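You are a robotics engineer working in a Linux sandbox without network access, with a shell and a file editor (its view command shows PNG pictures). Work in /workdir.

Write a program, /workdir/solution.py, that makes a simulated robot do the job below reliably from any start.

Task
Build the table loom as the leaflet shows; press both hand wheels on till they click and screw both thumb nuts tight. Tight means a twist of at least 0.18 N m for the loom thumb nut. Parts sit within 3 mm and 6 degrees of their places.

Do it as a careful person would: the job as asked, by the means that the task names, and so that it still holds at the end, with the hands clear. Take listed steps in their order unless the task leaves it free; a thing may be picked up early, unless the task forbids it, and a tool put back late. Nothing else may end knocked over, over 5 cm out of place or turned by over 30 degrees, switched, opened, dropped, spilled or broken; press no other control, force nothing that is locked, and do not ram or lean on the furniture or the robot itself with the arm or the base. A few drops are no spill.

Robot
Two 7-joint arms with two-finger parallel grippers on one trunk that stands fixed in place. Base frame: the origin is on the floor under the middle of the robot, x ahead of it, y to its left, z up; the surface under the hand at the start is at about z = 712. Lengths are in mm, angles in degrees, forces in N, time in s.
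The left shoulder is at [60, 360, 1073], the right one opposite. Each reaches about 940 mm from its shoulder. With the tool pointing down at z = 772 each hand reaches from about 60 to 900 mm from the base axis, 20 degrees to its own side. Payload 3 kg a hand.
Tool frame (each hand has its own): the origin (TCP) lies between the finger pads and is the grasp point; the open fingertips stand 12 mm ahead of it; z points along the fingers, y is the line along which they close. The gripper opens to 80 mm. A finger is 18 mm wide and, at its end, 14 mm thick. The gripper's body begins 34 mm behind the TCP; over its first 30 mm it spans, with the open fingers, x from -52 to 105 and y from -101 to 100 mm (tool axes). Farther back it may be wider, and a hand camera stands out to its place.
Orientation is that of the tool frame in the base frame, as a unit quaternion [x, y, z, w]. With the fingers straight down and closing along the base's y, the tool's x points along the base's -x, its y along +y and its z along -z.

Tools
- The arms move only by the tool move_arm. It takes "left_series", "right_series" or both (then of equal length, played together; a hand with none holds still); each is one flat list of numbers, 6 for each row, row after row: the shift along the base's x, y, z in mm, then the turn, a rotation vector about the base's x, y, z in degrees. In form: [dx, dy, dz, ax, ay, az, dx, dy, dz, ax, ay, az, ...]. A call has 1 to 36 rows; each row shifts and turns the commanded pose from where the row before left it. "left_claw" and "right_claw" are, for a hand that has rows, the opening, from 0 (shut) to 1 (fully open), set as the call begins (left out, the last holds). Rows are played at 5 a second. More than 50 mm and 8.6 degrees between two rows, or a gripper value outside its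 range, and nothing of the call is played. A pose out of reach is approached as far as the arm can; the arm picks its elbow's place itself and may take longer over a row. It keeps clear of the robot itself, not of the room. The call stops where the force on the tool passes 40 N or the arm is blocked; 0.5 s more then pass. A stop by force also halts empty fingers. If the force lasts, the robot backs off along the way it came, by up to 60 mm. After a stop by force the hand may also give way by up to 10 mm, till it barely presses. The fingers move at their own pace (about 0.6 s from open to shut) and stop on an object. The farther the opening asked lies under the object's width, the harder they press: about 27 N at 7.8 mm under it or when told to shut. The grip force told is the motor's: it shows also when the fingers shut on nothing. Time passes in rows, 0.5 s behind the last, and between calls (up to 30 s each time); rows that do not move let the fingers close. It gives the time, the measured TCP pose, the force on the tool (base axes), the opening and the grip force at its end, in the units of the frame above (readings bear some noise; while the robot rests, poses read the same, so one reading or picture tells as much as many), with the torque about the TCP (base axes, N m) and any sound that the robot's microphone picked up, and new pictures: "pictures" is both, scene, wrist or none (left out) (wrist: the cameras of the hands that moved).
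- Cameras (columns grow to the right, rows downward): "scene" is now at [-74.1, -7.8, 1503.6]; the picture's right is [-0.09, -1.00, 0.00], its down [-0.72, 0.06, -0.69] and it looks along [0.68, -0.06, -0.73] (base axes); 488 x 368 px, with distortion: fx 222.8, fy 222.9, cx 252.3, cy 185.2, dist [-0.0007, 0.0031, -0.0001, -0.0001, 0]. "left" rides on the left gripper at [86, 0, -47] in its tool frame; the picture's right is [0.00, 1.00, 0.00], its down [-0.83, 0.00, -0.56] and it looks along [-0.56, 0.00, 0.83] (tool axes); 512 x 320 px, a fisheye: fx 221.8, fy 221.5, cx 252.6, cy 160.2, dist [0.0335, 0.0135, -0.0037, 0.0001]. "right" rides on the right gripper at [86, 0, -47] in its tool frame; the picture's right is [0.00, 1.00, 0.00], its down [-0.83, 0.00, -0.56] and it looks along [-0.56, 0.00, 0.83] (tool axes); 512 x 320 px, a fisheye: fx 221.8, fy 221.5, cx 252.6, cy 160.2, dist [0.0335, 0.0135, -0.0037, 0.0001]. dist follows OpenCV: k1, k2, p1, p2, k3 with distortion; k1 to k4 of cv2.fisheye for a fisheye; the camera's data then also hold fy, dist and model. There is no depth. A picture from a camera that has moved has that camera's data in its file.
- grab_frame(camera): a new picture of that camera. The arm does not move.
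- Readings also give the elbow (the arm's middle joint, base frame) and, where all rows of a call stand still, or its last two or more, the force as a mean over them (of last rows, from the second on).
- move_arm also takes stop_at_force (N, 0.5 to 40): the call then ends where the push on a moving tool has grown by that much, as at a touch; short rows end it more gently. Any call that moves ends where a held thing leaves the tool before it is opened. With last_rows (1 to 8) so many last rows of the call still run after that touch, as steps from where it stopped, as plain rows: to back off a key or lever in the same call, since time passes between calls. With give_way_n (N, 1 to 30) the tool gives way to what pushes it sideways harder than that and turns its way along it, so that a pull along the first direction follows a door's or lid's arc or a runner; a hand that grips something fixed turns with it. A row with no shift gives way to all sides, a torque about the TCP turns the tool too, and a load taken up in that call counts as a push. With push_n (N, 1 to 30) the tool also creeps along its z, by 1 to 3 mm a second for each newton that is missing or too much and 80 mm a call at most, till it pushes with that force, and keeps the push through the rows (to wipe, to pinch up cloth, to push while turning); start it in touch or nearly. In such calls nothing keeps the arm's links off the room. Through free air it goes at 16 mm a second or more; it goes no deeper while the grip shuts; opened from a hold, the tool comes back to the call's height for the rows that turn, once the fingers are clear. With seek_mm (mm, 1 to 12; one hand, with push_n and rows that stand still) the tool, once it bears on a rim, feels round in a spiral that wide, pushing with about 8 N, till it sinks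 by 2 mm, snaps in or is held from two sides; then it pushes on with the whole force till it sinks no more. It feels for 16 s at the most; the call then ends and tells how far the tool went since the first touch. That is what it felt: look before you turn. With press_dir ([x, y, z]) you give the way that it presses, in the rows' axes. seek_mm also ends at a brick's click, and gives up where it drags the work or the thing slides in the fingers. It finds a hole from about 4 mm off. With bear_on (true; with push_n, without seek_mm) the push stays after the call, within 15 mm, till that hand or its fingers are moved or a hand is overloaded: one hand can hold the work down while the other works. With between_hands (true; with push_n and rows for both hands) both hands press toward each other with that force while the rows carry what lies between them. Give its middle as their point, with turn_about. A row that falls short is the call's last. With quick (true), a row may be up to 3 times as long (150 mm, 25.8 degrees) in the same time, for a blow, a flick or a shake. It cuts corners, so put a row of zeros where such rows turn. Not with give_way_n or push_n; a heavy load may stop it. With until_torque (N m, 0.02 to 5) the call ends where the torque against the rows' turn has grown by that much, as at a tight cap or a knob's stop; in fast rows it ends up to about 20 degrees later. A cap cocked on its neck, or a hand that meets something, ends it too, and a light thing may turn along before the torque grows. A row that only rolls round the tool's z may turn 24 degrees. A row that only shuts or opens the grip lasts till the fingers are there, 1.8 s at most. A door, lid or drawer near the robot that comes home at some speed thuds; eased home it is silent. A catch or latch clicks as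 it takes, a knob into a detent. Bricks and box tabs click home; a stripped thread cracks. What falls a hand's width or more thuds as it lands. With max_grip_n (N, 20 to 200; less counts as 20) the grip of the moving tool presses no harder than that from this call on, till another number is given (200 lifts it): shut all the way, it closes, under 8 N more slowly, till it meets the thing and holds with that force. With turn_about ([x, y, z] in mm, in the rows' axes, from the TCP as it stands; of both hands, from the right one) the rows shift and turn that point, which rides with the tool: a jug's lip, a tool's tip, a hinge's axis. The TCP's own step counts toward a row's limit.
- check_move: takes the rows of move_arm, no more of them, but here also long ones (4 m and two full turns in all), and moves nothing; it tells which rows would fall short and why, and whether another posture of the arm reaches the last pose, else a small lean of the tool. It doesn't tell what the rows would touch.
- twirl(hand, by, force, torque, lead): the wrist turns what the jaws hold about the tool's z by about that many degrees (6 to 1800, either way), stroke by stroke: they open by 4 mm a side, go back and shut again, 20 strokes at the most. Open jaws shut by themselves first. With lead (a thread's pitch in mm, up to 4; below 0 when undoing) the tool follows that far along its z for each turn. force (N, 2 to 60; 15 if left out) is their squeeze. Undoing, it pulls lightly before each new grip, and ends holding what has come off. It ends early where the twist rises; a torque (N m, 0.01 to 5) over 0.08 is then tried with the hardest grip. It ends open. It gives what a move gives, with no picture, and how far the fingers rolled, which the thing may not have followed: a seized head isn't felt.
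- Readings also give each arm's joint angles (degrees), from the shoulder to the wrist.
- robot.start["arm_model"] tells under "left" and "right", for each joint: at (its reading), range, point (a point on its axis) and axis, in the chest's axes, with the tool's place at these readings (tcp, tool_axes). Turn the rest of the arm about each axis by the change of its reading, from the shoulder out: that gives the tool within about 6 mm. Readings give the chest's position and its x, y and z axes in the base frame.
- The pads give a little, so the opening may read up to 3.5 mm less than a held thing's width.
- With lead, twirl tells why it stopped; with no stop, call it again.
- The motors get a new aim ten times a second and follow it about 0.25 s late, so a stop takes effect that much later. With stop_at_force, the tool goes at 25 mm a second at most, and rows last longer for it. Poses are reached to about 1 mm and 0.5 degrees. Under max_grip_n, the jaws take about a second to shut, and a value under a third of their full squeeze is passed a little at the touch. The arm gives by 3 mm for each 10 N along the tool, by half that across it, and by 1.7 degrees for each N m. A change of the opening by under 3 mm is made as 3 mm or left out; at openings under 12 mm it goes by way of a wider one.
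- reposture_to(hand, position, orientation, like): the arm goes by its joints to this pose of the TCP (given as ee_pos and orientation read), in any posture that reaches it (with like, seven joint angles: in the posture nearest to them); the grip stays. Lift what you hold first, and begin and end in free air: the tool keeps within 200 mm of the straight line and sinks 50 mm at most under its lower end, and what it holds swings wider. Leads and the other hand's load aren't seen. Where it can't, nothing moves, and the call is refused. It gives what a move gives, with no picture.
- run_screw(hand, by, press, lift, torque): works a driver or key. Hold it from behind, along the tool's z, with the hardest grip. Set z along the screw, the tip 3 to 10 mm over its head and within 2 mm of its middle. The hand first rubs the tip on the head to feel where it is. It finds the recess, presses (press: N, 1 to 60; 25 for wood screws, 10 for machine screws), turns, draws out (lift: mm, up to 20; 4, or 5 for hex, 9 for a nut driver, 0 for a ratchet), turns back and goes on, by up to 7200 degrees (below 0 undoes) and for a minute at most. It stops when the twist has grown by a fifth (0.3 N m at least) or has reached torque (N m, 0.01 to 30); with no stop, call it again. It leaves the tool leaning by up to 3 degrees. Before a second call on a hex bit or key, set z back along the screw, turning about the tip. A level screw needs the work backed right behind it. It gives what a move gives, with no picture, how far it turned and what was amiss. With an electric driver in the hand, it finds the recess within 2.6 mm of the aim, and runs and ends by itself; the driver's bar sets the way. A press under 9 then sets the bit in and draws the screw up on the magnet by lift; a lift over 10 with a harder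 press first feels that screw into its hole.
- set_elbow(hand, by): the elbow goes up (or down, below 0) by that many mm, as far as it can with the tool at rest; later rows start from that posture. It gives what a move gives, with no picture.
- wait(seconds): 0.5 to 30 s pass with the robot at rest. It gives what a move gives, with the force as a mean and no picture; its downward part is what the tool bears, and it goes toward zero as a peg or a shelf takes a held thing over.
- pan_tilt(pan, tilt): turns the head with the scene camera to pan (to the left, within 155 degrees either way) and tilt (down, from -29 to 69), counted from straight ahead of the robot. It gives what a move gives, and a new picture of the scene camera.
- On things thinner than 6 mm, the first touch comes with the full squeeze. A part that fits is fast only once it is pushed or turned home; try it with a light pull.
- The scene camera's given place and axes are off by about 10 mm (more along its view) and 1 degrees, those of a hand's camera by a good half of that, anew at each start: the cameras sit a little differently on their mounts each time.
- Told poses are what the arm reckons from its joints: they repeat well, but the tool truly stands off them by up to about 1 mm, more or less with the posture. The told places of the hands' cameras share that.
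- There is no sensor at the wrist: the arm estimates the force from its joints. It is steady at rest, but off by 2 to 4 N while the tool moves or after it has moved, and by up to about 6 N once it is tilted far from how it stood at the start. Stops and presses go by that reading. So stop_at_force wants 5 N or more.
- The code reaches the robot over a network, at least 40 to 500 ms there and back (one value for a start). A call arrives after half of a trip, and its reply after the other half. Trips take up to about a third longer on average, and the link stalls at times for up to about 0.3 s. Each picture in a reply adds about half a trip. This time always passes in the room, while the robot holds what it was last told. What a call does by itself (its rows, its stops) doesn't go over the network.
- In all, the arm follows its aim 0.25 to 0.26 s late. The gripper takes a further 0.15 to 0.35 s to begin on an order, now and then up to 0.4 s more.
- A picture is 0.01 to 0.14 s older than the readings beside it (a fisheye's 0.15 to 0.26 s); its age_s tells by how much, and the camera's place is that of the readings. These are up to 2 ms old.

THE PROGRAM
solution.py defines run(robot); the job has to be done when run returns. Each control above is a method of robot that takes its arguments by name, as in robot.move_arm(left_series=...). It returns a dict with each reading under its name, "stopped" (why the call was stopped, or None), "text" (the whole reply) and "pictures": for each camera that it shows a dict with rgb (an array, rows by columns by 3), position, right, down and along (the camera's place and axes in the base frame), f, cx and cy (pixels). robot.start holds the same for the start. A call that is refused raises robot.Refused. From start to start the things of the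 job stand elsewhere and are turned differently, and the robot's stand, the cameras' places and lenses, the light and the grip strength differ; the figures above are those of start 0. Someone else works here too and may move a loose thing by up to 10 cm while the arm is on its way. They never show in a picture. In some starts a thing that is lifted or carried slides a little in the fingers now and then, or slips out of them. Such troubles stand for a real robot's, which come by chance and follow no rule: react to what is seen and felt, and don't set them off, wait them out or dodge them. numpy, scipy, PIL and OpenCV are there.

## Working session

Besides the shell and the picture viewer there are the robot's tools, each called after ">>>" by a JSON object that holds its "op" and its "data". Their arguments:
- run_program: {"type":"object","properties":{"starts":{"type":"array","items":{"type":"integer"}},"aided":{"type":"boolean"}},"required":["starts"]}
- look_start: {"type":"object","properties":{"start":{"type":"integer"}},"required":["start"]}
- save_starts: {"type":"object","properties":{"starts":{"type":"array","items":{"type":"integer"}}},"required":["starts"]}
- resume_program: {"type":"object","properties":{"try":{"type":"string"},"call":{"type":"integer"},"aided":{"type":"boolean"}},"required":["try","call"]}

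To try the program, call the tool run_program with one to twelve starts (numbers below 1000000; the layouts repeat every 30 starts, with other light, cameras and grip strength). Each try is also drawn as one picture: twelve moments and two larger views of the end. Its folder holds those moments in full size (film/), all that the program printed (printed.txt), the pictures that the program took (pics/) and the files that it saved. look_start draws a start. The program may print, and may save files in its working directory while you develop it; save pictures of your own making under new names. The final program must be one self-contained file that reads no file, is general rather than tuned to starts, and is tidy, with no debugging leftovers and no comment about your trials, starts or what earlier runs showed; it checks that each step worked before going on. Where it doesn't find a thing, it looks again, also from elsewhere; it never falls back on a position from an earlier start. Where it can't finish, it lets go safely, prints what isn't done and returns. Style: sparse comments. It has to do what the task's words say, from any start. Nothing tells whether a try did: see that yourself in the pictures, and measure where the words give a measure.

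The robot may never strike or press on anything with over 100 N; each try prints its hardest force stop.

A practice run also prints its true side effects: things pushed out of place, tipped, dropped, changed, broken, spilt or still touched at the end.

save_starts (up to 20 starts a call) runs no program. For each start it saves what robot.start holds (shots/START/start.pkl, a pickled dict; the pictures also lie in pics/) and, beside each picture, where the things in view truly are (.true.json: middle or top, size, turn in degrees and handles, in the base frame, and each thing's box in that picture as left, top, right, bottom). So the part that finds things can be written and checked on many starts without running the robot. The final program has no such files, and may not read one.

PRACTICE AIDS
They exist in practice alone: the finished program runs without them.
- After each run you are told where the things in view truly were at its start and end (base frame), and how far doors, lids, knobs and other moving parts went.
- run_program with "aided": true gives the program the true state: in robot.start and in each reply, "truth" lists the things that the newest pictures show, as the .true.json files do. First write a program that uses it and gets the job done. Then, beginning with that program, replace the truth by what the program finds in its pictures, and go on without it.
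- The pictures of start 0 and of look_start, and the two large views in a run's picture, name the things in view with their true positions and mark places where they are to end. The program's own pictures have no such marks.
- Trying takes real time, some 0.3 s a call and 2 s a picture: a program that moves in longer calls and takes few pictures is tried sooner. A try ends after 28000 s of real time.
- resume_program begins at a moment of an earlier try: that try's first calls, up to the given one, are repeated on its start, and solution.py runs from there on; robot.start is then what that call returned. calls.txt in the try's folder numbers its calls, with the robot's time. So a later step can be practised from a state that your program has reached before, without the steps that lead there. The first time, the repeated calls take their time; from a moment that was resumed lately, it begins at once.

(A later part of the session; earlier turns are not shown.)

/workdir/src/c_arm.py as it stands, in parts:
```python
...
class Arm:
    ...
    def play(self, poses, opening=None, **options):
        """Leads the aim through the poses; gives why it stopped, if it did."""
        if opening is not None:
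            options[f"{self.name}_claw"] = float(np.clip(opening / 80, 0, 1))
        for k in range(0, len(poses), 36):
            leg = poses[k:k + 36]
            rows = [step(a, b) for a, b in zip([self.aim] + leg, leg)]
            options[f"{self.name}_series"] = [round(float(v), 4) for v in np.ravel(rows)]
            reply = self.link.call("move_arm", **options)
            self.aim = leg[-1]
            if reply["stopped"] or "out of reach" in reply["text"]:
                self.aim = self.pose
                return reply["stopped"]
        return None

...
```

>>> {"op": "run_program", "data": {"starts": [326,327,328,329,330,331,332,333,334,335,336,337], "aided": true}}

```text
start 326: the program ran to its end; ended at 1236 s after 675 calls; force stops 0; side effects: none; picture: runs/046_start326/film.png
truly, at the start (base frame, mm): loom side middle [665.0, 235.0, 784.0], turned 0.0 degrees; loom side middle [665.0, 175.0, 784.0], turned 0.0 degrees; loom beam middle [727.0, -285.0, 731.0], turned -90.0 degrees; loom rod middle [735.0, -405.0, 726.0], turned -90.0 degrees; blue heddle middle [740.0, 115.0, 757.0], turned -90.0 degrees; loom beam middle [727.0, -345.0, 731.0], turned -90.0 degrees; loom rod middle [735.0, -455.0, 726.0], turned -90.0 degrees; yellow heddle middle [740.0, 60.0, 757.0], turned -90.0 degrees; bearing key middle [601.0, -68.0, 731.0], turned -116.0 degrees; bearing key middle [602.0, -9.0, 731.0], turned 149.0 degrees; bearing key middle [561.0, 36.0, 731.0], turned 142.0 degrees; bearing key middle [512.0, 118.0, 731.0], turned -163.0 degrees; loom top bar middle [543.0, -80.0, 731.0], turned 0.0 degrees; loom shuttle middle [575.0, -210.0, 726.0], turned -90.0 degrees; loom hand wheel middle [580.0, -284.0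, 738.0], turned -90.0 degrees; loom thumb nut middle [613.0, -488.0, 724.0], turned 101.0 degrees
truly, at the end (base frame, mm): loom side middle [776.0, -110.0, 788.0], turned 90.0 degrees; loom side middle [657.0, -109.0, 788.0], turned -90.0 degrees; loom beam middle [711.0, -9.0, 762.0], turned -90.0 degrees; loom rod middle [718.0, -47.0, 774.0], turned 90.0 degrees; blue heddle middle [717.0, -93.0, 791.0], turned -90.0 degrees; loom beam middle [708.0, -209.0, 762.0], turned -90.0 degrees; loom rod middle [716.0, -171.0, 774.0], turned -90.0 degrees; yellow heddle middle [717.0, -125.0, 791.0], turned -90.0 degrees; bearing key middle [777.0, -9.0, 783.0], turned -91.0 degrees; bearing key middle [775.0, -209.0, 783.0], turned -90.0 degrees; bearing key middle [657.0, -9.0, 783.0], turned 90.0 degrees; bearing key middle [656.0, -209.0, 783.0], turned 90.0 degrees; loom top bar middle [716.0, -109.0, 839.0], turned 89.0 degrees; loom shuttle middle [717.0, -109.0, 847.0], turned -90.0 degrees; loom hand wheel middle [637.0, -9.0, 762.0], turned -90.0 degrees; loom thumb nut middle [657.0, -109.0, 850.0], turned 82.0 degrees
The far nut bore 0.40 N m after 6.00 turns.
The near nut bore 0.35 N m after 6.08 turns.
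The loom is built.

start 327: the program ran to its end; ended at 2655 s after 1253 calls; force stops 1, the hardest at 40 N; side effects: none; picture: runs/046_start327/film.png
truly, at the start (base frame, mm): loom side middle [665.0, 235.0, 784.0], turned 0.0 degrees; loom side middle [665.0, 175.0, 784.0], turned 0.0 degrees; loom beam middle [727.0, -285.0, 731.0], turned -90.0 degrees; loom rod middle [735.0, -405.0, 726.0], turned -90.0 degrees; blue heddle middle [740.0, 115.0, 757.0], turned -90.0 degrees; loom beam middle [727.0, -345.0, 731.0], turned -90.0 degrees; loom rod middle [735.0, -455.0, 726.0], turned -90.0 degrees; yellow heddle middle [740.0, 60.0, 757.0], turned -90.0 degrees; bearing key middle [587.0, 137.0, 731.0], turned 89.0 degrees; bearing key middle [630.0, 73.0, 731.0], turned -2.0 degrees; bearing key middle [499.0, 157.0, 725.0], turned -58.0 degrees; bearing key middle [622.0, -269.0, 731.0], turned 139.0 degrees; loom top bar middle [543.0, -80.0, 731.0], turned 0.0 degrees; loom shuttle middle [608.0, -178.0, 726.0], turned 167.0 degrees; loom hand wheel middle [580.0, -284.0, 738.0], turned -90.0 degrees; loom thumb nut middle [588.0, -480.0, 724.0], turned -29.0 degrees
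truly, at the end (base frame, mm): loom side middle [775.0, -110.0, 788.0], turned 90.0 degrees; loom side middle [655.0, -109.0, 788.0], turned -90.0 degrees; loom beam middle [707.0, -9.0, 762.0], turned -91.0 degrees; loom rod middle [714.0, -47.0, 774.0], turned 90.0 degrees; blue heddle middle [716.0, -93.0, 791.0], turned -91.0 degrees; loom beam middle [706.0, -209.0, 762.0], turned -90.0 degrees; loom rod middle [714.0, -171.0, 774.0], turned -91.0 degrees; yellow heddle middle [716.0, -125.0, 791.0], turned -91.0 degrees; bearing key middle [655.0, -9.0, 783.0], turned 90.0 degrees; bearing key middle [775.0, -225.0, 772.0], turned 92.0 degrees; bearing key middle [546.0, -181.0, 731.0], turned -150.0 degrees; bearing key middle [774.0, -10.0, 783.0], turned 90.0 degrees; loom top bar middle [715.0, -109.0, 839.0], turned 90.0 degrees; loom shuttle middle [714.0, -108.0, 847.0], turned -90.0 degrees; loom hand wheel middle [633.0, -8.0, 762.0], turned -91.0 degrees; loom thumb nut middle [655.0, -109.0, 850.0], turned 38.0 degrees
The far nut bore 0.28 N m after 6.07 turns.
The near nut bore 0.46 N m after 6.48 turns.
Setback: the key does not sit right.
Setback: the key does not sit right.
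Setback: lost the key.
Setback: lost the key.
Setback: the key is not as last seen.
Setback: lost the key.
Setback: the key does not go in.
Setback: the key does not go in.
Setback: the key does not go in.
Setback: the key does not go in.
Setback: the key does not go in.
Setback: the key does not go in.
Setback: the key does not go in.
Setback: the key does not go in.
Setback: the key does not go in.
Setback: the key does not go in.
Setback: the key does not go in.
Setback: the key does not go in.
Setback: the key does not go in.
Not done: far right key, near right key.

start 328: the program ran to its end; ended at 1282 s after 653 calls; force stops 0; side effects: none; picture: runs/046_start328/film.png
truly, at the start (base frame, mm): loom side middle [665.0, 235.0, 784.0], turned 0.0 degrees; loom side middle [665.0, 175.0, 784.0], turned 0.0 degrees; loom beam middle [727.0, -285.0, 731.0], turned -90.0 degrees; loom rod middle [735.0, -405.0, 726.0], turned -90.0 degrees; blue heddle middle [740.0, 115.0, 757.0], turned -90.0 degrees; loom beam middle [727.0, -345.0, 731.0], turned -90.0 degrees; loom rod middle [735.0, -455.0, 726.0], turned -90.0 degrees; yellow heddle middle [740.0, 60.0, 757.0], turned -90.0 degrees; bearing key middle [495.0, 202.0, 725.0], turned 8.0 degrees; bearing key middle [598.0, -76.0, 731.0], turned 43.0 degrees; bearing key middle [569.0, 114.0, 731.0], turned -169.0 degrees; bearing key middle [525.0, 68.0, 731.0], turned -49.0 degrees; loom top bar middle [543.0, -80.0, 731.0], turned 0.0 degrees; loom shuttle middle [519.0, -238.0, 726.0], turned -62.0 degrees; loom hand wheel middle [580.0, -284.0, 738.0], turned -90.0 degrees; loom thumb nut middle [605.0, -182.0, 724.0], turned -13.0 degrees
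truly, at the end (base frame, mm): loom side middle [778.0, -109.0, 788.0], turned 90.0 degrees; loom side middle [658.0, -109.0, 788.0], turned 90.0 degrees; loom beam middle [710.0, -9.0, 762.0], turned -90.0 degrees; loom rod middle [717.0, -48.0, 774.0], turned 90.0 degrees; blue heddle middle [718.0, -94.0, 791.0], turned -90.0 degrees; loom beam middle [709.0, -209.0, 762.0], turned -90.0 degrees; loom rod middle [717.0, -171.0, 774.0], turned -90.0 degrees; yellow heddle middle [718.0, -125.0, 791.0], turned -90.0 degrees; bearing key middle [657.0, -209.0, 783.0], turned -90.0 degrees; bearing key middle [777.0, -10.0, 783.0], turned -90.0 degrees; bearing key middle [657.0, -10.0, 783.0], turned 90.0 degrees; bearing key middle [777.0, -209.0, 783.0], turned -90.0 degrees; loom top bar middle [717.0, -109.0, 839.0], turned 91.0 degrees; loom shuttle middle [716.0, -109.0, 847.0], turned 90.0 degrees; loom hand wheel middle [636.0, -9.0, 762.0], turned -90.0 degrees; loom thumb nut middle [778.0, -109.0, 850.0], turned -28.0 degrees
The far nut bore 0.34 N m after 6.01 turns.
The near nut bore 0.49 N m after 6.01 turns.
The loom is built.

start 329: the program ran to its end; ended at 1226 s after 691 calls; force stops 1, the hardest at 40 N; side effects: none; picture: runs/046_start329/film.png
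truly, at the start (base frame, mm): loom side middle [665.0, 235.0, 784.0], turned 0.0 degrees; loom side middle [665.0, 175.0, 784.0], turned 0.0 degrees; loom beam middle [727.0, -285.0, 731.0], turned -90.0 degrees; loom rod middle [735.0, -405.0, 726.0], turned -90.0 degrees; blue heddle middle [740.0, 115.0, 757.0], turned -90.0 degrees; loom beam middle [727.0, -345.0, 731.0], turned -90.0 degrees; loom rod middle [735.0, -455.0, 726.0], turned -90.0 degrees; yellow heddle middle [740.0, 60.0, 757.0], turned -90.0 degrees; bearing key middle [580.0, 58.0, 731.0], turned -84.0 degrees; bearing key middle [604.0, 8.0, 731.0], turned 139.0 degrees; bearing key middle [537.0, 96.0, 731.0], turned -145.0 degrees; bearing key middle [606.0, -44.0, 731.0], turned 155.0 degrees; loom top bar middle [543.0, -80.0, 731.0], turned 0.0 degrees; loom shuttle middle [535.0, -207.0, 726.0], turned -100.0 degrees; loom hand wheel middle [580.0, -284.0, 738.0], turned -90.0 degrees; loom thumb nut middle [515.0, -446.0, 724.0], turned -70.0 degrees
truly, at the end (base frame, mm): loom side middle [775.0, -111.0, 789.0], turned 90.0 degrees; loom side middle [656.0, -110.0, 789.0], turned 90.0 degrees; loom beam middle [708.0, -10.0, 762.0], turned -90.0 degrees; loom rod middle [715.0, -49.0, 774.0], turned 90.0 degrees; blue heddle middle [715.0, -95.0, 792.0], turned -90.0 degrees; loom beam middle [708.0, -211.0, 762.0], turned -90.0 degrees; loom rod middle [716.0, -172.0, 774.0], turned -90.0 degrees; yellow heddle middle [716.0, -127.0, 792.0], turned -90.0 degrees; bearing key middle [656.0, -10.0, 783.0], turned -90.0 degrees; bearing key middle [775.0, -211.0, 783.0], turned -90.0 degrees; bearing key middle [655.0, -210.0, 783.0], turned 90.0 degrees; bearing key middle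 [774.0, -11.0, 783.0], turned 90.0 degrees; loom top bar middle [715.0, -111.0, 839.0], turned -90.0 degrees; loom shuttle middle [716.0, -111.0, 847.0], turned -90.0 degrees; loom hand wheel middle [634.0, -10.0, 762.0], turned -90.0 degrees; loom thumb nut middle [656.0, -110.0, 850.0], turned 4.0 degrees
Setback: the right hand did not get through: out of reach.
The far nut bore 0.52 N m after 5.97 turns.
The near nut bore 0.43 N m after 6.48 turns.
The loom is built.

start 330: the program ran to its end; ended at 2594 s after 1003 calls; force stops 0; side effects: none; picture: runs/046_start330/film.png
truly, at the start (base frame, mm): loom side middle [665.0, 235.0, 784.0], turned 0.0 degrees; loom side middle [665.0, 175.0, 784.0], turned 0.0 degrees; loom beam middle [727.0, -285.0, 731.0], turned -90.0 degrees; loom rod middle [735.0, -405.0, 726.0], turned -90.0 degrees; blue heddle middle [740.0, 115.0, 757.0], turned -90.0 degrees; loom beam middle [727.0, -345.0, 731.0], turned -90.0 degrees; loom rod middle [735.0, -455.0, 726.0], turned -90.0 degrees; yellow heddle middle [740.0, 60.0, 757.0], turned -90.0 degrees; bearing key middle [640.0, 97.0, 731.0], turned 103.0 degrees; bearing key middle [533.0, 31.0, 731.0], turned -11.0 degrees; bearing key middle [599.0, -38.0, 731.0], turned 64.0 degrees; bearing key middle [852.0, 13.0, 725.0], turned 146.0 degrees; loom top bar middle [543.0, -80.0, 731.0], turned 0.0 degrees; loom shuttle middle [499.0, -250.0, 724.0], turned -40.0 degrees; loom hand wheel middle [580.0, -284.0, 738.0], turned -90.0 degrees; loom thumb nut middle [630.0, -456.0, 724.0], turned 71.0 degrees
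truly, at the end (base frame, mm): loom side middle [776.0, -111.0, 788.0], turned 90.0 degrees; loom side middle [655.0, -109.0, 788.0], turned 90.0 degrees; loom beam middle [709.0, -10.0, 762.0], turned -90.0 degrees; loom rod middle [718.0, -48.0, 774.0], turned -90.0 degrees; blue heddle middle [717.0, -94.0, 791.0], turned -91.0 degrees; loom beam middle [707.0, -210.0, 762.0], turned -91.0 degrees; loom rod middle [717.0, -172.0, 774.0], turned -90.0 degrees; yellow heddle middle [717.0, -126.0, 791.0], turned -91.0 degrees; bearing key middle [775.0, -211.0, 783.0], turned -90.0 degrees; bearing key middle [654.0, -210.0, 783.0], turned 90.0 degrees; bearing key middle [656.0, -10.0, 783.0], turned -90.0 degrees; bearing key middle [806.0, -62.0, 730.0], turned -90.0 degrees; loom top bar middle [716.0, -110.0, 839.0], turned -90.0 degrees; loom shuttle middle [716.0, -110.0, 847.0], turned -90.0 degrees; loom hand wheel middle [635.0, -10.0, 762.0], turned -90.0 degrees; loom thumb nut middle [655.0, -109.0, 850.0], turned 140.0 degrees
The far nut bore 0.37 N m after 5.97 turns.
The near nut bore 0.47 N m after 6.49 turns.
Setback: the key does not sit right.
Setback: lost the key.
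Setback: no way to take the key.
Setback: no way to take the key.
Setback: no way to take the key.
Setback: no way to take the key.
Setback: no way to take the key.
Setback: no way to take the key.
Setback: no way to take the key.
Setback: no way to take the key.
Setback: no way to take the key.
Setback: no way to take the key.
Setback: no way to take the key.
Setback: no way to take the key.
Setback: no way to take the key.
Setback: no way to take the key.
Setback: no way to take the key.
Setback: no way to take the key.
Setback: no way to take the key.
Setback: no way to take the key.
Not done: far left key.

start 331: the program ran to its end; ended at 1169 s after 671 calls; force stops 0; side effects: none; picture: runs/046_start331/film.png
truly, at the start (base frame, mm): loom side middle [665.0, 235.0, 784.0], turned 0.0 degrees; loom side middle [665.0, 175.0, 784.0], turned 0.0 degrees; loom beam middle [727.0, -285.0, 731.0], turned -90.0 degrees; loom rod middle [735.0, -405.0, 726.0], turned -90.0 degrees; blue heddle middle [740.0, 115.0, 757.0], turned -90.0 degrees; loom beam middle [727.0, -345.0, 731.0], turned -90.0 degrees; loom rod middle [735.0, -455.0, 726.0], turned -90.0 degrees; yellow heddle middle [740.0, 60.0, 757.0], turned -90.0 degrees; bearing key middle [614.0, 306.0, 721.0], turned 4.0 degrees; bearing key middle [632.0, 206.0, 731.0], turned 1.0 degrees; bearing key middle [578.0, 67.0, 731.0], turned 150.0 degrees; bearing key middle [604.0, -132.0, 731.0], turned -47.0 degrees; loom top bar middle [543.0, -80.0, 731.0], turned 0.0 degrees; loom shuttle middle [511.0, 103.0, 726.0], turned -11.0 degrees; loom hand wheel middle [580.0, -284.0, 738.0], turned -90.0 degrees; loom thumb nut middle [544.0, -424.0, 724.0], turned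 41.0 degrees
truly, at the end (base frame, mm): loom side middle [776.0, -110.0, 789.0], turned 90.0 degrees; loom side middle [657.0, -109.0, 789.0], turned 90.0 degrees; loom beam middle [710.0, -10.0, 762.0], turned -91.0 degrees; loom rod middle [718.0, -48.0, 774.0], turned -90.0 degrees; blue heddle middle [717.0, -93.0, 792.0], turned -90.0 degrees; loom beam middle [708.0, -209.0, 762.0], turned -91.0 degrees; loom rod middle [717.0, -172.0, 774.0], turned -91.0 degrees; yellow heddle middle [717.0, -126.0, 792.0], turned -90.0 degrees; bearing key middle [776.0, -210.0, 783.0], turned -90.0 degrees; bearing key middle [658.0, -9.0, 783.0], turned 90.0 degrees; bearing key middle [657.0, -209.0, 783.0], turned -90.0 degrees; bearing key middle [776.0, -10.0, 783.0], turned -90.0 degrees; loom top bar middle [716.0, -110.0, 839.0], turned -90.0 degrees; loom shuttle middle [717.0, -110.0, 847.0], turned -90.0 degrees; loom hand wheel middle [636.0, -9.0, 762.0], turned -91.0 degrees; loom thumb nut middle [657.0, -109.0, 850.0], turned -52.0 degrees
The far nut bore 0.33 N m after 5.97 turns.
The near nut bore 0.39 N m after 6.07 turns.
The loom is built.

start 332: the program ran to its end; ended at 1175 s after 690 calls; force stops 0; side effects: none; picture: runs/046_start332/film.png
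truly, at the start (base frame, mm): loom side middle [665.0, 235.0, 784.0], turned 0.0 degrees; loom side middle [665.0, 175.0, 784.0], turned 0.0 degrees; loom beam middle [727.0, -284.0, 731.0], turned -90.0 degrees; loom rod middle [735.0, -404.0, 726.0], turned -90.0 degrees; blue heddle middle [740.0, 115.0, 757.0], turned -90.0 degrees; loom beam middle [727.0, -344.0, 731.0], turned -90.0 degrees; loom rod middle [735.0, -454.0, 726.0], turned -90.0 degrees; yellow heddle middle [740.0, 60.0, 757.0], turned -90.0 degrees; bearing key middle [645.0, 108.0, 731.0], turned -70.0 degrees; bearing key middle [833.0, 42.0, 725.0], turned 0.0 degrees; bearing key middle [516.0, 120.0, 731.0], turned -105.0 degrees; bearing key middle [652.0, 300.0, 725.0], turned 153.0 degrees; loom top bar middle [543.0, -80.0, 731.0], turned 0.0 degrees; loom shuttle middle [513.0, -243.0, 726.0], turned -13.0 degrees; loom hand wheel middle [580.0, -284.0, 738.0], turned -90.0 degrees; loom thumb nut middle [512.0, -343.0, 724.0], turned 123.0 degrees
truly, at the end (base frame, mm): loom side middle [776.0, -112.0, 788.0], turned 90.0 degrees; loom side middle [656.0, -112.0, 788.0], turned -90.0 degrees; loom beam middle [708.0, -12.0, 762.0], turned -90.0 degrees; loom rod middle [716.0, -50.0, 774.0], turned -90.0 degrees; blue heddle middle [716.0, -96.0, 791.0], turned -90.0 degrees; loom beam middle [709.0, -212.0, 762.0], turned -90.0 degrees; loom rod middle [717.0, -174.0, 774.0], turned -90.0 degrees; yellow heddle middle [716.0, -128.0, 791.0], turned -90.0 degrees; bearing key middle [776.0, -211.0, 783.0], turned 90.0 degrees; bearing key middle [656.0, -12.0, 783.0], turned -90.0 degrees; bearing key middle [656.0, -212.0, 783.0], turned -90.0 degrees; bearing key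 middle [775.0, -12.0, 783.0], turned -90.0 degrees; loom top bar middle [717.0, -111.0, 839.0], turned -90.0 degrees; loom shuttle middle [716.0, -110.0, 847.0], turned -90.0 degrees; loom hand wheel middle [634.0, -13.0, 762.0], turned -90.0 degrees; loom thumb nut middle [776.0, -112.0, 850.0], turned 23.0 degrees
The far nut bore 0.34 N m after 5.97 turns.
The near nut bore 0.35 N m after 6.01 turns.
The loom is built.

start 333: the program ran to its end; ended at 1499 s after 811 calls; force stops 1, the hardest at 40 N; side effects: none; picture: runs/046_start333/film.png
truly, at the start (base frame, mm): loom side middle [665.0, 235.0, 784.0], turned 0.0 degrees; loom side middle [665.0, 175.0, 784.0], turned 0.0 degrees; loom beam middle [727.0, -285.0, 731.0], turned -90.0 degrees; loom rod middle [735.0, -405.0, 726.0], turned -90.0 degrees; blue heddle middle [740.0, 115.0, 757.0], turned -90.0 degrees; loom beam middle [727.0, -345.0, 731.0], turned -90.0 degrees; loom rod middle [735.0, -455.0, 726.0], turned -90.0 degrees; yellow heddle middle [740.0, 60.0, 757.0], turned -90.0 degrees; bearing key middle [615.0, 80.0, 731.0], turned 178.0 degrees; bearing key middle [611.0, -155.0, 731.0], turned -127.0 degrees; bearing key middle [511.0, 208.0, 731.0], turned -76.0 degrees; bearing key middle [589.0, 40.0, 731.0], turned 167.0 degrees; loom top bar middle [543.0, -80.0, 731.0], turned 0.0 degrees; loom shuttle middle [827.0, -182.0, 724.0], turned 178.0 degrees; loom hand wheel middle [580.0, -284.0, 738.0], turned -90.0 degrees; loom thumb nut middle [621.0, -477.0, 724.0], turned 38.0 degrees
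truly, at the end (base frame, mm): loom side middle [777.0, -110.0, 788.0], turned 90.0 degrees; loom side middle [657.0, -109.0, 788.0], turned 90.0 degrees; loom beam middle [710.0, -10.0, 762.0], turned -91.0 degrees; loom rod middle [716.0, -48.0, 774.0], turned -91.0 degrees; blue heddle middle [716.0, -94.0, 791.0], turned -91.0 degrees; loom beam middle [709.0, -210.0, 762.0], turned -91.0 degrees; loom rod middle [716.0, -171.0, 774.0], turned -91.0 degrees; yellow heddle middle [717.0, -126.0, 791.0], turned -91.0 degrees; bearing key middle [777.0, -10.0, 783.0], turned -90.0 degrees; bearing key middle [777.0, -210.0, 783.0], turned -90.0 degrees; bearing key middle [657.0, -9.0, 783.0], turned -90.0 degrees; bearing key middle [656.0, -209.0, 783.0], turned -90.0 degrees; loom top bar middle [716.0, -110.0, 839.0], turned -90.0 degrees; loom shuttle middle [717.0, -109.0, 847.0], turned 89.0 degrees; loom hand wheel middle [636.0, -8.0, 762.0], turned -91.0 degrees; loom thumb nut middle [657.0, -109.0, 850.0], turned 5.0 degrees
The far nut bore 0.29 N m after 6.07 turns.
The near nut bore 0.41 N m after 6.09 turns.
Setback: the key does not sit right.
Setback: lost the key.
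The loom is built.

start 334: the program ran to its end; ended at 1582 s after 932 calls; force stops 0; side effects: none; picture: runs/046_start334/film.png
truly, at the start (base frame, mm): loom side middle [665.0, 135.0, 784.0], turned 0.0 degrees; loom side middle [665.0, 75.0, 784.0], turned 0.0 degrees; loom beam middle [727.0, -384.0, 731.0], turned -90.0 degrees; loom rod middle [735.0, -504.0, 726.0], turned -90.0 degrees; blue heddle middle [740.0, 15.0, 757.0], turned -90.0 degrees; loom beam middle [727.0, -444.0, 731.0], turned -90.0 degrees; loom rod middle [735.0, -554.0, 726.0], turned -90.0 degrees; yellow heddle middle [740.0, -40.0, 757.0], turned -90.0 degrees; bearing key middle [585.0, -76.0, 731.0], turned 11.0 degrees; bearing key middle [496.0, 48.0, 725.0], turned 82.0 degrees; bearing key middle [513.0, -62.0, 731.0], turned -116.0 degrees; bearing key middle [828.0, -134.0, 725.0], turned -92.0 degrees; loom top bar middle [543.0, -180.0, 731.0], turned 0.0 degrees; loom shuttle middle [546.0, -548.0, 726.0], turned 56.0 degrees; loom hand wheel middle [580.0, -384.0, 738.0], turned -90.0 degrees; loom thumb nut middle [834.0, -571.0, 718.0], turned 144.0 degrees
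truly, at the end (base frame, mm): loom side middle [776.0, -209.0, 788.0], turned 90.0 degrees; loom side middle [657.0, -209.0, 788.0], turned 90.0 degrees; loom beam middle [709.0, -109.0, 762.0], turned -90.0 degrees; loom rod middle [718.0, -148.0, 774.0], turned -90.0 degrees; blue heddle middle [717.0, -193.0, 791.0], turned -90.0 degrees; loom beam middle [708.0, -310.0, 762.0], turned -90.0 degrees; loom rod middle [717.0, -271.0, 774.0], turned -90.0 degrees; yellow heddle middle [717.0, -225.0, 791.0], turned -90.0 degrees; bearing key middle [657.0, -109.0, 783.0], turned -90.0 degrees; bearing key middle [656.0, -309.0, 783.0], turned 90.0 degrees; bearing key middle [776.0, -309.0, 783.0], turned -90.0 degrees; bearing key middle [777.0, -110.0, 783.0], turned -90.0 degrees; loom top bar middle [717.0, -210.0, 839.0], turned -90.0 degrees; loom shuttle middle [718.0, -210.0, 847.0], turned 90.0 degrees; loom hand wheel middle [635.0, -109.0, 762.0], turned -90.0 degrees; loom thumb nut middle [657.0, -209.0, 850.0], turned -145.0 degrees
Setback: the blue heddle does not go in.
Setback: the blue heddle does not go in.
The far nut bore 0.36 N m after 6.10 turns.
The near nut bore 0.39 N m after 6.05 turns.
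Setback: the key does not sit right.
Setback: lost the key.
Setback: lost the key.
The loom is built.

start 335: the program ran to its end; ended at 1329 s after 767 calls; force stops 0; side effects: none; picture: runs/046_start335/film.png
truly, at the start (base frame, mm): loom side middle [665.0, 235.0, 784.0], turned 0.0 degrees; loom side middle [665.0, 175.0, 784.0], turned 0.0 degrees; loom beam middle [727.0, -285.0, 731.0], turned -90.0 degrees; loom rod middle [735.0, -405.0, 726.0], turned -90.0 degrees; blue heddle middle [740.0, 115.0, 757.0], turned -90.0 degrees; loom beam middle [727.0, -345.0, 731.0], turned -90.0 degrees; loom rod middle [735.0, -455.0, 726.0], turned -90.0 degrees; yellow heddle middle [740.0, 60.0, 757.0], turned -90.0 degrees; bearing key middle [596.0, 284.0, 725.0], turned 0.0 degrees; bearing key middle [501.0, 41.0, 725.0], turned -78.0 degrees; bearing key middle [689.0, 146.0, 731.0], turned -178.0 degrees; bearing key middle [835.0, 35.0, 725.0], turned 106.0 degrees; loom top bar middle [543.0, -80.0, 731.0], turned 0.0 degrees; loom shuttle middle [508.0, -210.0, 726.0], turned 40.0 degrees; loom hand wheel middle [580.0, -284.0, 738.0], turned -90.0 degrees; loom thumb nut middle [605.0, -430.0, 724.0], turned -90.0 degrees
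truly, at the end (base frame, mm): loom side middle [777.0, -110.0, 788.0], turned 90.0 degrees; loom side middle [657.0, -110.0, 788.0], turned 90.0 degrees; loom beam middle [710.0, -10.0, 762.0], turned -90.0 degrees; loom rod middle [718.0, -48.0, 774.0], turned 90.0 degrees; blue heddle middle [717.0, -94.0, 791.0], turned -90.0 degrees; loom beam middle [710.0, -210.0, 762.0], turned -90.0 degrees; loom rod middle [717.0, -172.0, 774.0], turned -90.0 degrees; yellow heddle middle [717.0, -126.0, 791.0], turned -90.0 degrees; bearing key middle [657.0, -10.0, 783.0], turned -90.0 degrees; bearing key middle [657.0, -210.0, 783.0], turned 90.0 degrees; bearing key middle [777.0, -10.0, 783.0], turned -90.0 degrees; bearing key middle [776.0, -210.0, 783.0], turned -90.0 degrees; loom top bar middle [716.0, -110.0, 839.0], turned 91.0 degrees; loom shuttle middle [716.0, -109.0, 847.0], turned -90.0 degrees; loom hand wheel middle [637.0, -10.0, 762.0], turned -90.0 degrees; loom thumb nut middle [657.0, -110.0, 850.0], turned -56.0 degrees
Setback: the key is not as last seen.
Setback: the key is not as last seen.
Setback: the key is not as last seen.
Setback: lost the key.
The far nut bore 0.40 N m after 5.97 turns.
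The near nut bore 0.36 N m after 6.08 turns.
The loom is built.

start 336: the program ran to its end; ended at 1457 s after 703 calls; force stops 0; side effects: none; picture: runs/046_start336/film.png
truly, at the start (base frame, mm): loom side middle [665.0, 235.0, 784.0], turned 0.0 degrees; loom side middle [665.0, 175.0, 784.0], turned 0.0 degrees; loom beam middle [727.0, -285.0, 731.0], turned -90.0 degrees; loom rod middle [735.0, -405.0, 726.0], turned -90.0 degrees; blue heddle middle [740.0, 115.0, 757.0], turned -90.0 degrees; loom beam middle [727.0, -345.0, 731.0], turned -90.0 degrees; loom rod middle [735.0, -455.0, 726.0], turned -90.0 degrees; yellow heddle middle [740.0, 60.0, 757.0], turned -90.0 degrees; bearing key middle [630.0, 73.0, 731.0], turned 119.0 degrees; bearing key middle [514.0, 35.0, 731.0], turned -171.0 degrees; bearing key middle [585.0, 42.0, 731.0], turned -102.0 degrees; bearing key middle [595.0, -207.0, 731.0], turned 51.0 degrees; loom top bar middle [543.0, -80.0, 731.0], turned 0.0 degrees; loom shuttle middle [613.0, -286.0, 726.0], turned 179.0 degrees; loom hand wheel middle [580.0, -284.0, 738.0], turned -90.0 degrees; loom thumb nut middle [699.0, -498.0, 719.0], turned 1.0 degrees
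truly, at the end (base frame, mm): loom side middle [776.0, -111.0, 788.0], turned 90.0 degrees; loom side middle [657.0, -110.0, 788.0], turned -90.0 degrees; loom beam middle [710.0, -10.0, 762.0], turned -90.0 degrees; loom rod middle [717.0, -48.0, 774.0], turned 90.0 degrees; blue heddle middle [717.0, -95.0, 791.0], turned -90.0 degrees; loom beam middle [710.0, -210.0, 762.0], turned -91.0 degrees; loom rod middle [717.0, -173.0, 774.0], turned -90.0 degrees; yellow heddle middle [717.0, -127.0, 791.0], turned -90.0 degrees; bearing key middle [776.0, -210.0, 783.0], turned 90.0 degrees; bearing key middle [658.0, -10.0, 783.0], turned 90.0 degrees; bearing key middle [657.0, -210.0, 783.0], turned -90.0 degrees; bearing key middle [776.0, -11.0, 783.0], turned -90.0 degrees; loom top bar middle [717.0, -110.0, 839.0], turned 90.0 degrees; loom shuttle middle [716.0, -109.0, 847.0], turned -90.0 degrees; loom hand wheel middle [636.0, -10.0, 762.0], turned -90.0 degrees; loom thumb nut middle [657.0, -110.0, 850.0], turned 76.0 degrees
The far nut bore 0.29 N m after 5.97 turns.
Setback: the nut is not as last seen.
Setback: the nut is not as last seen.
The near nut bore 0.42 N m after 6.11 turns.
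The loom is built.

start 337: the program ran to its end; ended at 855 s after 458 calls; force stops 0; side effects: none; picture: runs/046_start337/film.png
truly, at the start (base frame, mm): loom side middle [665.0, 235.0, 784.0], turned 0.0 degrees; loom side middle [665.0, 175.0, 784.0], turned 0.0 degrees; loom beam middle [727.0, -285.0, 731.0], turned -90.0 degrees; loom rod middle [735.0, -405.0, 726.0], turned -90.0 degrees; blue heddle middle [740.0, 115.0, 757.0], turned -90.0 degrees; loom beam middle [727.0, -345.0, 731.0], turned -90.0 degrees; loom rod middle [735.0, -455.0, 726.0], turned -90.0 degrees; yellow heddle middle [740.0, 60.0, 757.0], turned -90.0 degrees; bearing key middle [539.0, 81.0, 731.0], turned 37.0 degrees; bearing key middle [852.0, -131.0, 721.0], turned -84.0 degrees; bearing key middle [603.0, -41.0, 731.0], turned -47.0 degrees; bearing key middle [605.0, -140.0, 731.0], turned -24.0 degrees; loom top bar middle [543.0, -80.0, 731.0], turned 0.0 degrees; loom shuttle middle [562.0, -404.0, 726.0], turned -89.0 degrees; loom hand wheel middle [580.0, -284.0, 738.0], turned -90.0 degrees; loom thumb nut middle [499.0, -473.0, 719.0], turned -21.0 degrees
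truly, at the end (base frame, mm): loom side middle [775.0, -109.0, 788.0], turned 90.0 degrees; loom side middle [655.0, -109.0, 788.0], turned 90.0 degrees; loom beam middle [709.0, -9.0, 762.0], turned -90.0 degrees; loom rod middle [735.0, -405.0, 726.0], turned -90.0 degrees; blue heddle middle [740.0, 115.0, 757.0], turned -90.0 degrees; loom beam middle [726.0, -382.0, 731.0], turned 90.0 degrees; loom rod middle [735.0, -454.0, 726.0], turned -90.0 degrees; yellow heddle middle [740.0, 60.0, 757.0], turned -90.0 degrees; bearing key middle [539.0, 81.0, 731.0], turned 37.0 degrees; bearing key middle [561.0, -242.0, 731.0], turned -60.0 degrees; bearing key middle [547.0, -210.0, 731.0], turned 31.0 degrees; bearing key middle [635.0, -399.0, 727.0], turned -172.0 degrees; loom top bar middle [543.0, -80.0, 731.0], turned 0.0 degrees; loom shuttle middle [562.0, -404.0, 726.0], turned -89.0 degrees; loom hand wheel middle [580.0, -284.0, 738.0], turned -90.0 degrees; loom thumb nut middle [499.0, -473.0, 719.0], turned -21.0 degrees
Setback: lost the side.
Setback: lost the side.
Setback: no grip on the side.
Setback: no grip on the side.
Setback: no grip on the side.
Setback: no grip on the side.
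Setback: lost the beam.
Setback: no way to take the beam.
Setback: no way to take the beam.
Setback: no way to take the beam.
Setback: no way to take the beam.
Setback: no way to take the beam.
Setback: no way to take the beam.
Setback: no way to take the beam.
Setback: no way to take the beam.
Setback: no way to take the beam.
Setback: no way to take the beam.
Setback: no way to take the beam.
Setback: no way to take the beam.
Setback: no way to take the beam.
Setback: no way to take the beam.
Setback: no way to take the beam.
Setback: no way to take the beam.
Setback: no way to take the beam.
Setback: no way to take the beam.
Setback: no way to take the beam.
Not done: right beam, far left key, near left key, far right key, near right key, left wheel, right wheel, left rod, right rod, blue heddle, yellow heddle, bar, far nut, near nut, shuttle.
```

```bash
cd /workdir && for s in 327 330 333 334 329; do echo == $s; grep -n "watch" runs/046_start$s/log.txt | cut -c1-200 | head -8; done; grep -n "screw " runs/046_start327/log.txt | cut -c1-100; sed -n 70,140p dev/log.py | grep -n "screw\|watch" | cut -c1-250
```

```text
== 327
572: 548 1149.2   watch claw w 33.9 F [-1.8 -2.2 2.0] key[-60, -96, 55] t20
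577: 552 1162.5   watch claw w 33.6 F [-2.7 0.0 2.8] rod[1, 62, 41] t90 blue[1, 16, 58] t0 yellow[1, -16, 58] t0
582: 556 1175.7   watch claw w 33.6 F [-1.2 -1.0 0.6] rod[1, -62, 41] t90
599: 572 1201.5   watch claw w 34.6 F [-1.4 1.4 0.0] side[58, 0, 55] t0 side[-62, 2, 55] t0 beam[-7, 102, 29] t90 blue[-1, 17, 58] t0 beam[-12, -98, 29] t90 rod[-4, -60, 41] t90 yellow[-2, -15, 58] t0
612: 584 1220.2   watch claw w 34.6 F [-0.3 -1.0 1.3] rod[-1, 63, 41] t90 key[-19, -78, 46] t90
663: 623 1304.5   watch claw w 33.9 F [-1.3 0.1 1.6] key[-13, -79, 46] t90
668: 627 1316.0   watch claw w 33.9 F [-0.3 0.1 2.3] key[59, -116, 41] t87
673: 631 1329.1   watch claw w 33.6 F [-0.6 -0.1 1.6] key[58, -116, 38] t86 key[-11, -79, 46] t90
== 330
579: 561 1064.2   watch claw w 33.8 F [2.1 -1.6 -1.1] bar[0, 0, 106] t0
592: 573 1098.0   watch claw w 33.8 F [4.1 0.7 -1.1] wheel[-80, 98, 29] t90
611: 591 1123.3   watch claw w 33.8 F [3.3 -1.3 -2.2] beam[-8, -101, 29] t90
617: 596 1134.4   watch claw w 33.8 F [3.5 -0.3 -2.4] bar[1, -2, 106] t0
689: 658 1267.4   watch claw w 33.3 F [3.6 0.5 0.3] key[66, 48, 62] t180
694: 662 1277.1   watch claw w 33.8 F [2.8 -1.5 -1.2] key[90, 47, -3] t42 wheel[-78, 100, 29] t90
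699: 666 1284.0   watch claw w 33.8 F [2.8 0.4 -1.9] wheel[-80, 99, 29] t90
== 333
579: 540 1000.4   watch claw w 34.2 F [-0.6 0.4 -0.1] rod[-2, 62, 41] t90 rod[-2, -62, 41] t90
615: 575 1060.3   watch claw w 34.7 F [-0.8 -1.3 -0.1] key[121, -116, -12] t90
687: 635 1187.2   watch claw w 33.5 F [0.5 -0.4 3.1] blue[-1, 15, 58] t0 key[-61, -101, 50] t0
704: 651 1228.8   watch claw w 34.6 F [-0.3 -0.9 0.5] key[-61, -99, 50] t0
732: 678 1264.5   watch claw w 34.4 F [0.5 -0.4 -0.2] beam[-9, -100, 29] t90 wheel[-81, 102, 29] t90
== 334
597: 572  919.0   watch claw w 33.7 F [-0.2 -0.7 -1.3] bar[0, 2, 106] t0
624: 598  962.6   watch claw w 33.7 F [-1.5 -1.2 -0.5] blue[2, 17, 58] t0 beam[-8, -99, 29] t90 yellow[2, -15, 58] t0 key[62, 101, 50] t0
635: 608  977.8   watch claw w 33.7 F [-0.9 -2.6 -3.0] beam[-8, 101, 29] t90 wheel[-82, -99, 29] t90
== 329
620: 589 1076.3   watch claw w 33.8 F [-2.5 0.2 0.9] key[-61, 99, 50] t0
625: 593 1084.8   watch claw w 33.8 F [-0.5 -0.5 0.3] beam[-9, 99, 29] t90 rod[-1, 61, 41] t90 blue[-1, 15, 58] t0 yellow[-1, -17, 58] t0 wheel[-83, 99, 29] t90
678: 645 1162.2   watch claw w 33.8 F [-0.5 1.2 0.6] key[58, 99, 50] t0 bar[-1, -1, 106] t0
536: 512 1048.1  screw right far nut [777.1 -111.3 861.2]
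614: 584 1220.2  screw -> True
651: 611 1272.2  screw right near nut [655.1 -109.2 861.0]
747: 699 1466.7  screw -> True
10:wrap(Builder,'press',verbose=True); wrap(Builder,'tighten'); wrap(Builder,'screw',after=lambda s,r,a,seat,*x:seat.done,verbose=True)
17:    D.watch={} if 'truth' in self.link.state else None
19:    finally: D.watch=None; log('turned',seat.turned)
```

```bash
cd /workdir && W=150 ./L 046_start327 512 586 | sed 's/move_arm //' | cut -c1-130
```

```text
512 . r [777.1 -110.5 861.0] F [-0.8 -0.3 1.7] w 37.8 
512 screw right far nut [777.1 -111.3 861.2]
513 . r [777.0 -110.8 860.9] F [-0.9 -0.4 1.7] w 37.8 
514 . r [777.0 -110.8 860.9] F [-1.2 0 1.4] w 25.3 
515 . r [777.4 -111.3 860.5] F [-0.6 -0.4 3.1] w 25.3 
516 . r [777.4 -111.3 860.5] F [-0.1 -0.4 3.1] w 34.2 
517 . r [777.9 -111.6 861.0] F [-2.3 -0.7 1.2] w 34.2 
518 . r [777.4 -110.8 860.6] F [-1.3 -0.6 0.6] w 25.0 
519 . r [777.9 -111.2 860.3] F [-1.6 -1.1 1.3] w 25.0 
520 . r [777.9 -111.2 860.4] F [-1.4 -1.1 1.3] w 34.2 
521 . r [777.3 -111.1 860.2] F [-1.3 -1.2 1.7] w 34.2 
522 . r [777.2 -111.2 860.2] F [-1.4 -1.1 1.7] w 24.3 
523 . r [777.1 -111.0 860.0] F [-1.0 -0.3 3.8] w 23.7 
524 . r [776.8 -111.4 858.8] F [-0.7 -0.4 1.7] w 33.9 
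525 . r [777.4 -110.8 859.4] F [-0.3 -0.4 2.5] w 33.9 
526 . r [777.1 -111.1 859.5] F [-1.2 -0.4 1.3] w 23.7 
527 . r [777.1 -111.3 859.1] F [-0.9 -1.4 3.8] w 23.7 
528 . r [776.9 -111.3 858.0] F [-0.8 -1.2 2.2] w 33.9 
529 . r [777.3 -111.4 858.3] F [-1.2 -0.4 0.7] w 33.9 
530 . r [777.4 -111.4 858.8] F [-1.5 -0.5 1.1] w 23.7 
531 . r [777.1 -111.1 858.5] F [-1.5 -0.4 3.2] w 23.7 
532 . r [776.9 -111.0 857.3] F [-1.5 -0.5 0.5] w 33.9 
533 . r [777.5 -111.6 858.1] F [0 -1.2 1.6] w 33.9 
534 . r [777.2 -111.4 857.7] F [-0.1 -1.2 1.7] w 23.7 
535 . r [777.4 -111.3 857.4] F [-2.0 0.5 1.7] w 23.7 
536 . r [777.4 -111.4 857.4] F [-1.5 0.1 1.7] w 33.6 
537 . r [777.2 -111.8 856.6] F [-1.7 -1.5 1.5] w 33.6 
538 . r [777.1 -111.3 856.8] F [-1.5 -1.0 1.0] w 23.7 
539 . r [777.4 -110.7 856.4] F [-1.9 -0.1 1.5] w 23.7 
540 . r [777.4 -110.8 856.4] F [-1.3 -0.4 1.4] w 33.6 
541 . r [777.3 -110.8 856.3] F [-0.1 0.5 2.3] w 33.6 
542 . r [777.2 -110.8 856.2] F [-0.4 0.6 2.7] w 23.7 
543 . r [777.3 -111.1 856.2] F [-3.5 0.1 3.6] w 23.7 
544 . r [777.0 -111.8 856.3] F [-2.8 -1.2 3.5] w 33.6 
545 . r [776.9 -111.8 856.4] F [-2.7 1.7 3.5] w 33.6 
546 . r [777.4 -111.6 856.2] F [-2.7 -0.3 3.7] w 23.7 
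547 . r [777.1 -110.6 856.4] F [-3.1 -2.9 6.6] w 23.7 
548 watch claw w 33.9 F [-1.8 -2.2 2.0] key[-60, -96, 55] t20
548 . r [776.9 -110.6 856.4] F [-1.8 -2.2 2.0] w 33.9 
549 . r [777.3 -110.8 856.6] F [-1.5 0.3 7.8] w 33.9 
550 . r [777.1 -110.4 856.3] F [-1.8 2.5 7.0] w 23.7 
551 . r [777.9 -112.1 856.3] F [-2.4 -0.9 9.5] w 23.7 
552 watch claw w 33.6 F [-2.7 0 2.8] rod[1, 62, 41] t90 blue[1, 16, 58] t0 yellow[1, -16, 58] t0
552 . r [777.8 -112.2 856.3] F [-2.7 0 2.8] w 33.6 
553 . r [776.7 -109.9 856.8] F [-2.2 2.4 6.5] w 33.6 
554 . r [777.1 -110.2 856.5] F [-2.3 2.3 6.9] w 23.7 
555 . r [778.0 -112.4 856.5] F [-1.5 -2.2 8.4] w 23.7 
556 watch claw w 33.6 F [-1.2 -1.0 0.6] rod[1, -62, 41] t90
556 . r [778.0 -112.5 856.5] F [-1.2 -1.0 0.6] w 33.6 
557 . r [776.8 -108.9 856.8] F [-5.4 1.8 9.2] w 33.6 
558 . r [776.7 -108.9 856.5] F [-4.9 2.8 9.8] w 23.4 
559 . r [776.8 -108.3 856.6] F [-1.3 2.8 8.9] w 23.4 
560 . r [776.9 -108.0 856.8] F [-1.1 6.3 7.8] w 23.4 
561 . r [776.8 -107.4 856.5] F [-0.3 4.4 8.9] w 23.4 
562 . r [777.0 -107.4 856.6] F [-0.6 5.2 7.5] w 23.4 
563 . r [777.0 -107.4 856.6] F [0 6.6 7.6] w 23.4 
564 . r [777.2 -107.7 856.7] F [0.3 5.3 9.6] w 23.4 
565 . r [777.7 -107.9 856.8] F [1.4 3.6 8.2] w 23.4 
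566 . r [778.0 -108.4 856.8] F [4.0 5.5 7.9] w 23.4 
567 . r [777.9 -109.0 856.5] F [1.3 2.9 7.0] w 23.4 
568 . r [778.5 -109.9 856.9] F [3.0 3.1 8.1] w 23.4 
569 . r [778.9 -110.8 856.4] F [5.1 1.9 8.2] w 23.4 
570 . r [779.4 -111.6 856.4] F [5.3 -0.3 6.6] w 23.4 
571 . r [779.6 -111.5 856.4] F [-1.7 3.4 1.0] w 23.4 the force on the tool passed its limit at 40 N (the readings are from after t
572 watch claw w 34.6 F [-1.4 1.4 0] side[58, 0, 55] t0 side[-62, 2, 55] t0 beam[-7, 102, 29] t90 blue[-1, 17, 58] t0 beam[-12, -9
572 . r [780.4 -112.4 856.7] F [-1.4 1.4 0] w 34.6 
573 . r [777.4 -112.1 861.5] F [-1.5 -0.4 2.3] w 34.6 
574 . r [777.3 -112.3 861.0] F [-2.3 -0.8 0.7] w 25.0 
575 . r [776.9 -112.4 861.1] F [-2.6 -1.1 0.7] w 25.0 
576 . r [776.9 -112.5 861.1] F [-3.3 1.3 1.1] w 25.0 
577 . r [777.0 -112.5 861.1] F [-0.1 1.0 1.4] w 25.0 
578 . r [777.2 -112.5 861.1] F [-2.3 0.2 1.0] w 25.0 
579 . r [776.7 -112.3 861.1] F [-2.2 -0.1 1.5] w 25.0 
580 . r [777.0 -112.0 861.1] F [-1.8 0.1 0.9] w 24.3 
581 . r [777.2 -112.0 861.1] F [-1.4 -0.7 1.0] w 23.4 
582 . r [777.5 -111.5 861.4] F [-3.4 -1.1 1.8] w 23.4 
583 . r [777.0 -111.4 861.3] F [-1.6 1.1 1.5] w 24.3 
584 watch claw w 34.6 F [-0.3 -1.0 1.3] rod[-1, 63, 41] t90 key[-19, -78, 46] t90
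584 . r [777.4 -112.2 861.4] F [-0.3 -1.0 1.3] w 34.6 
584 screw -> True
```

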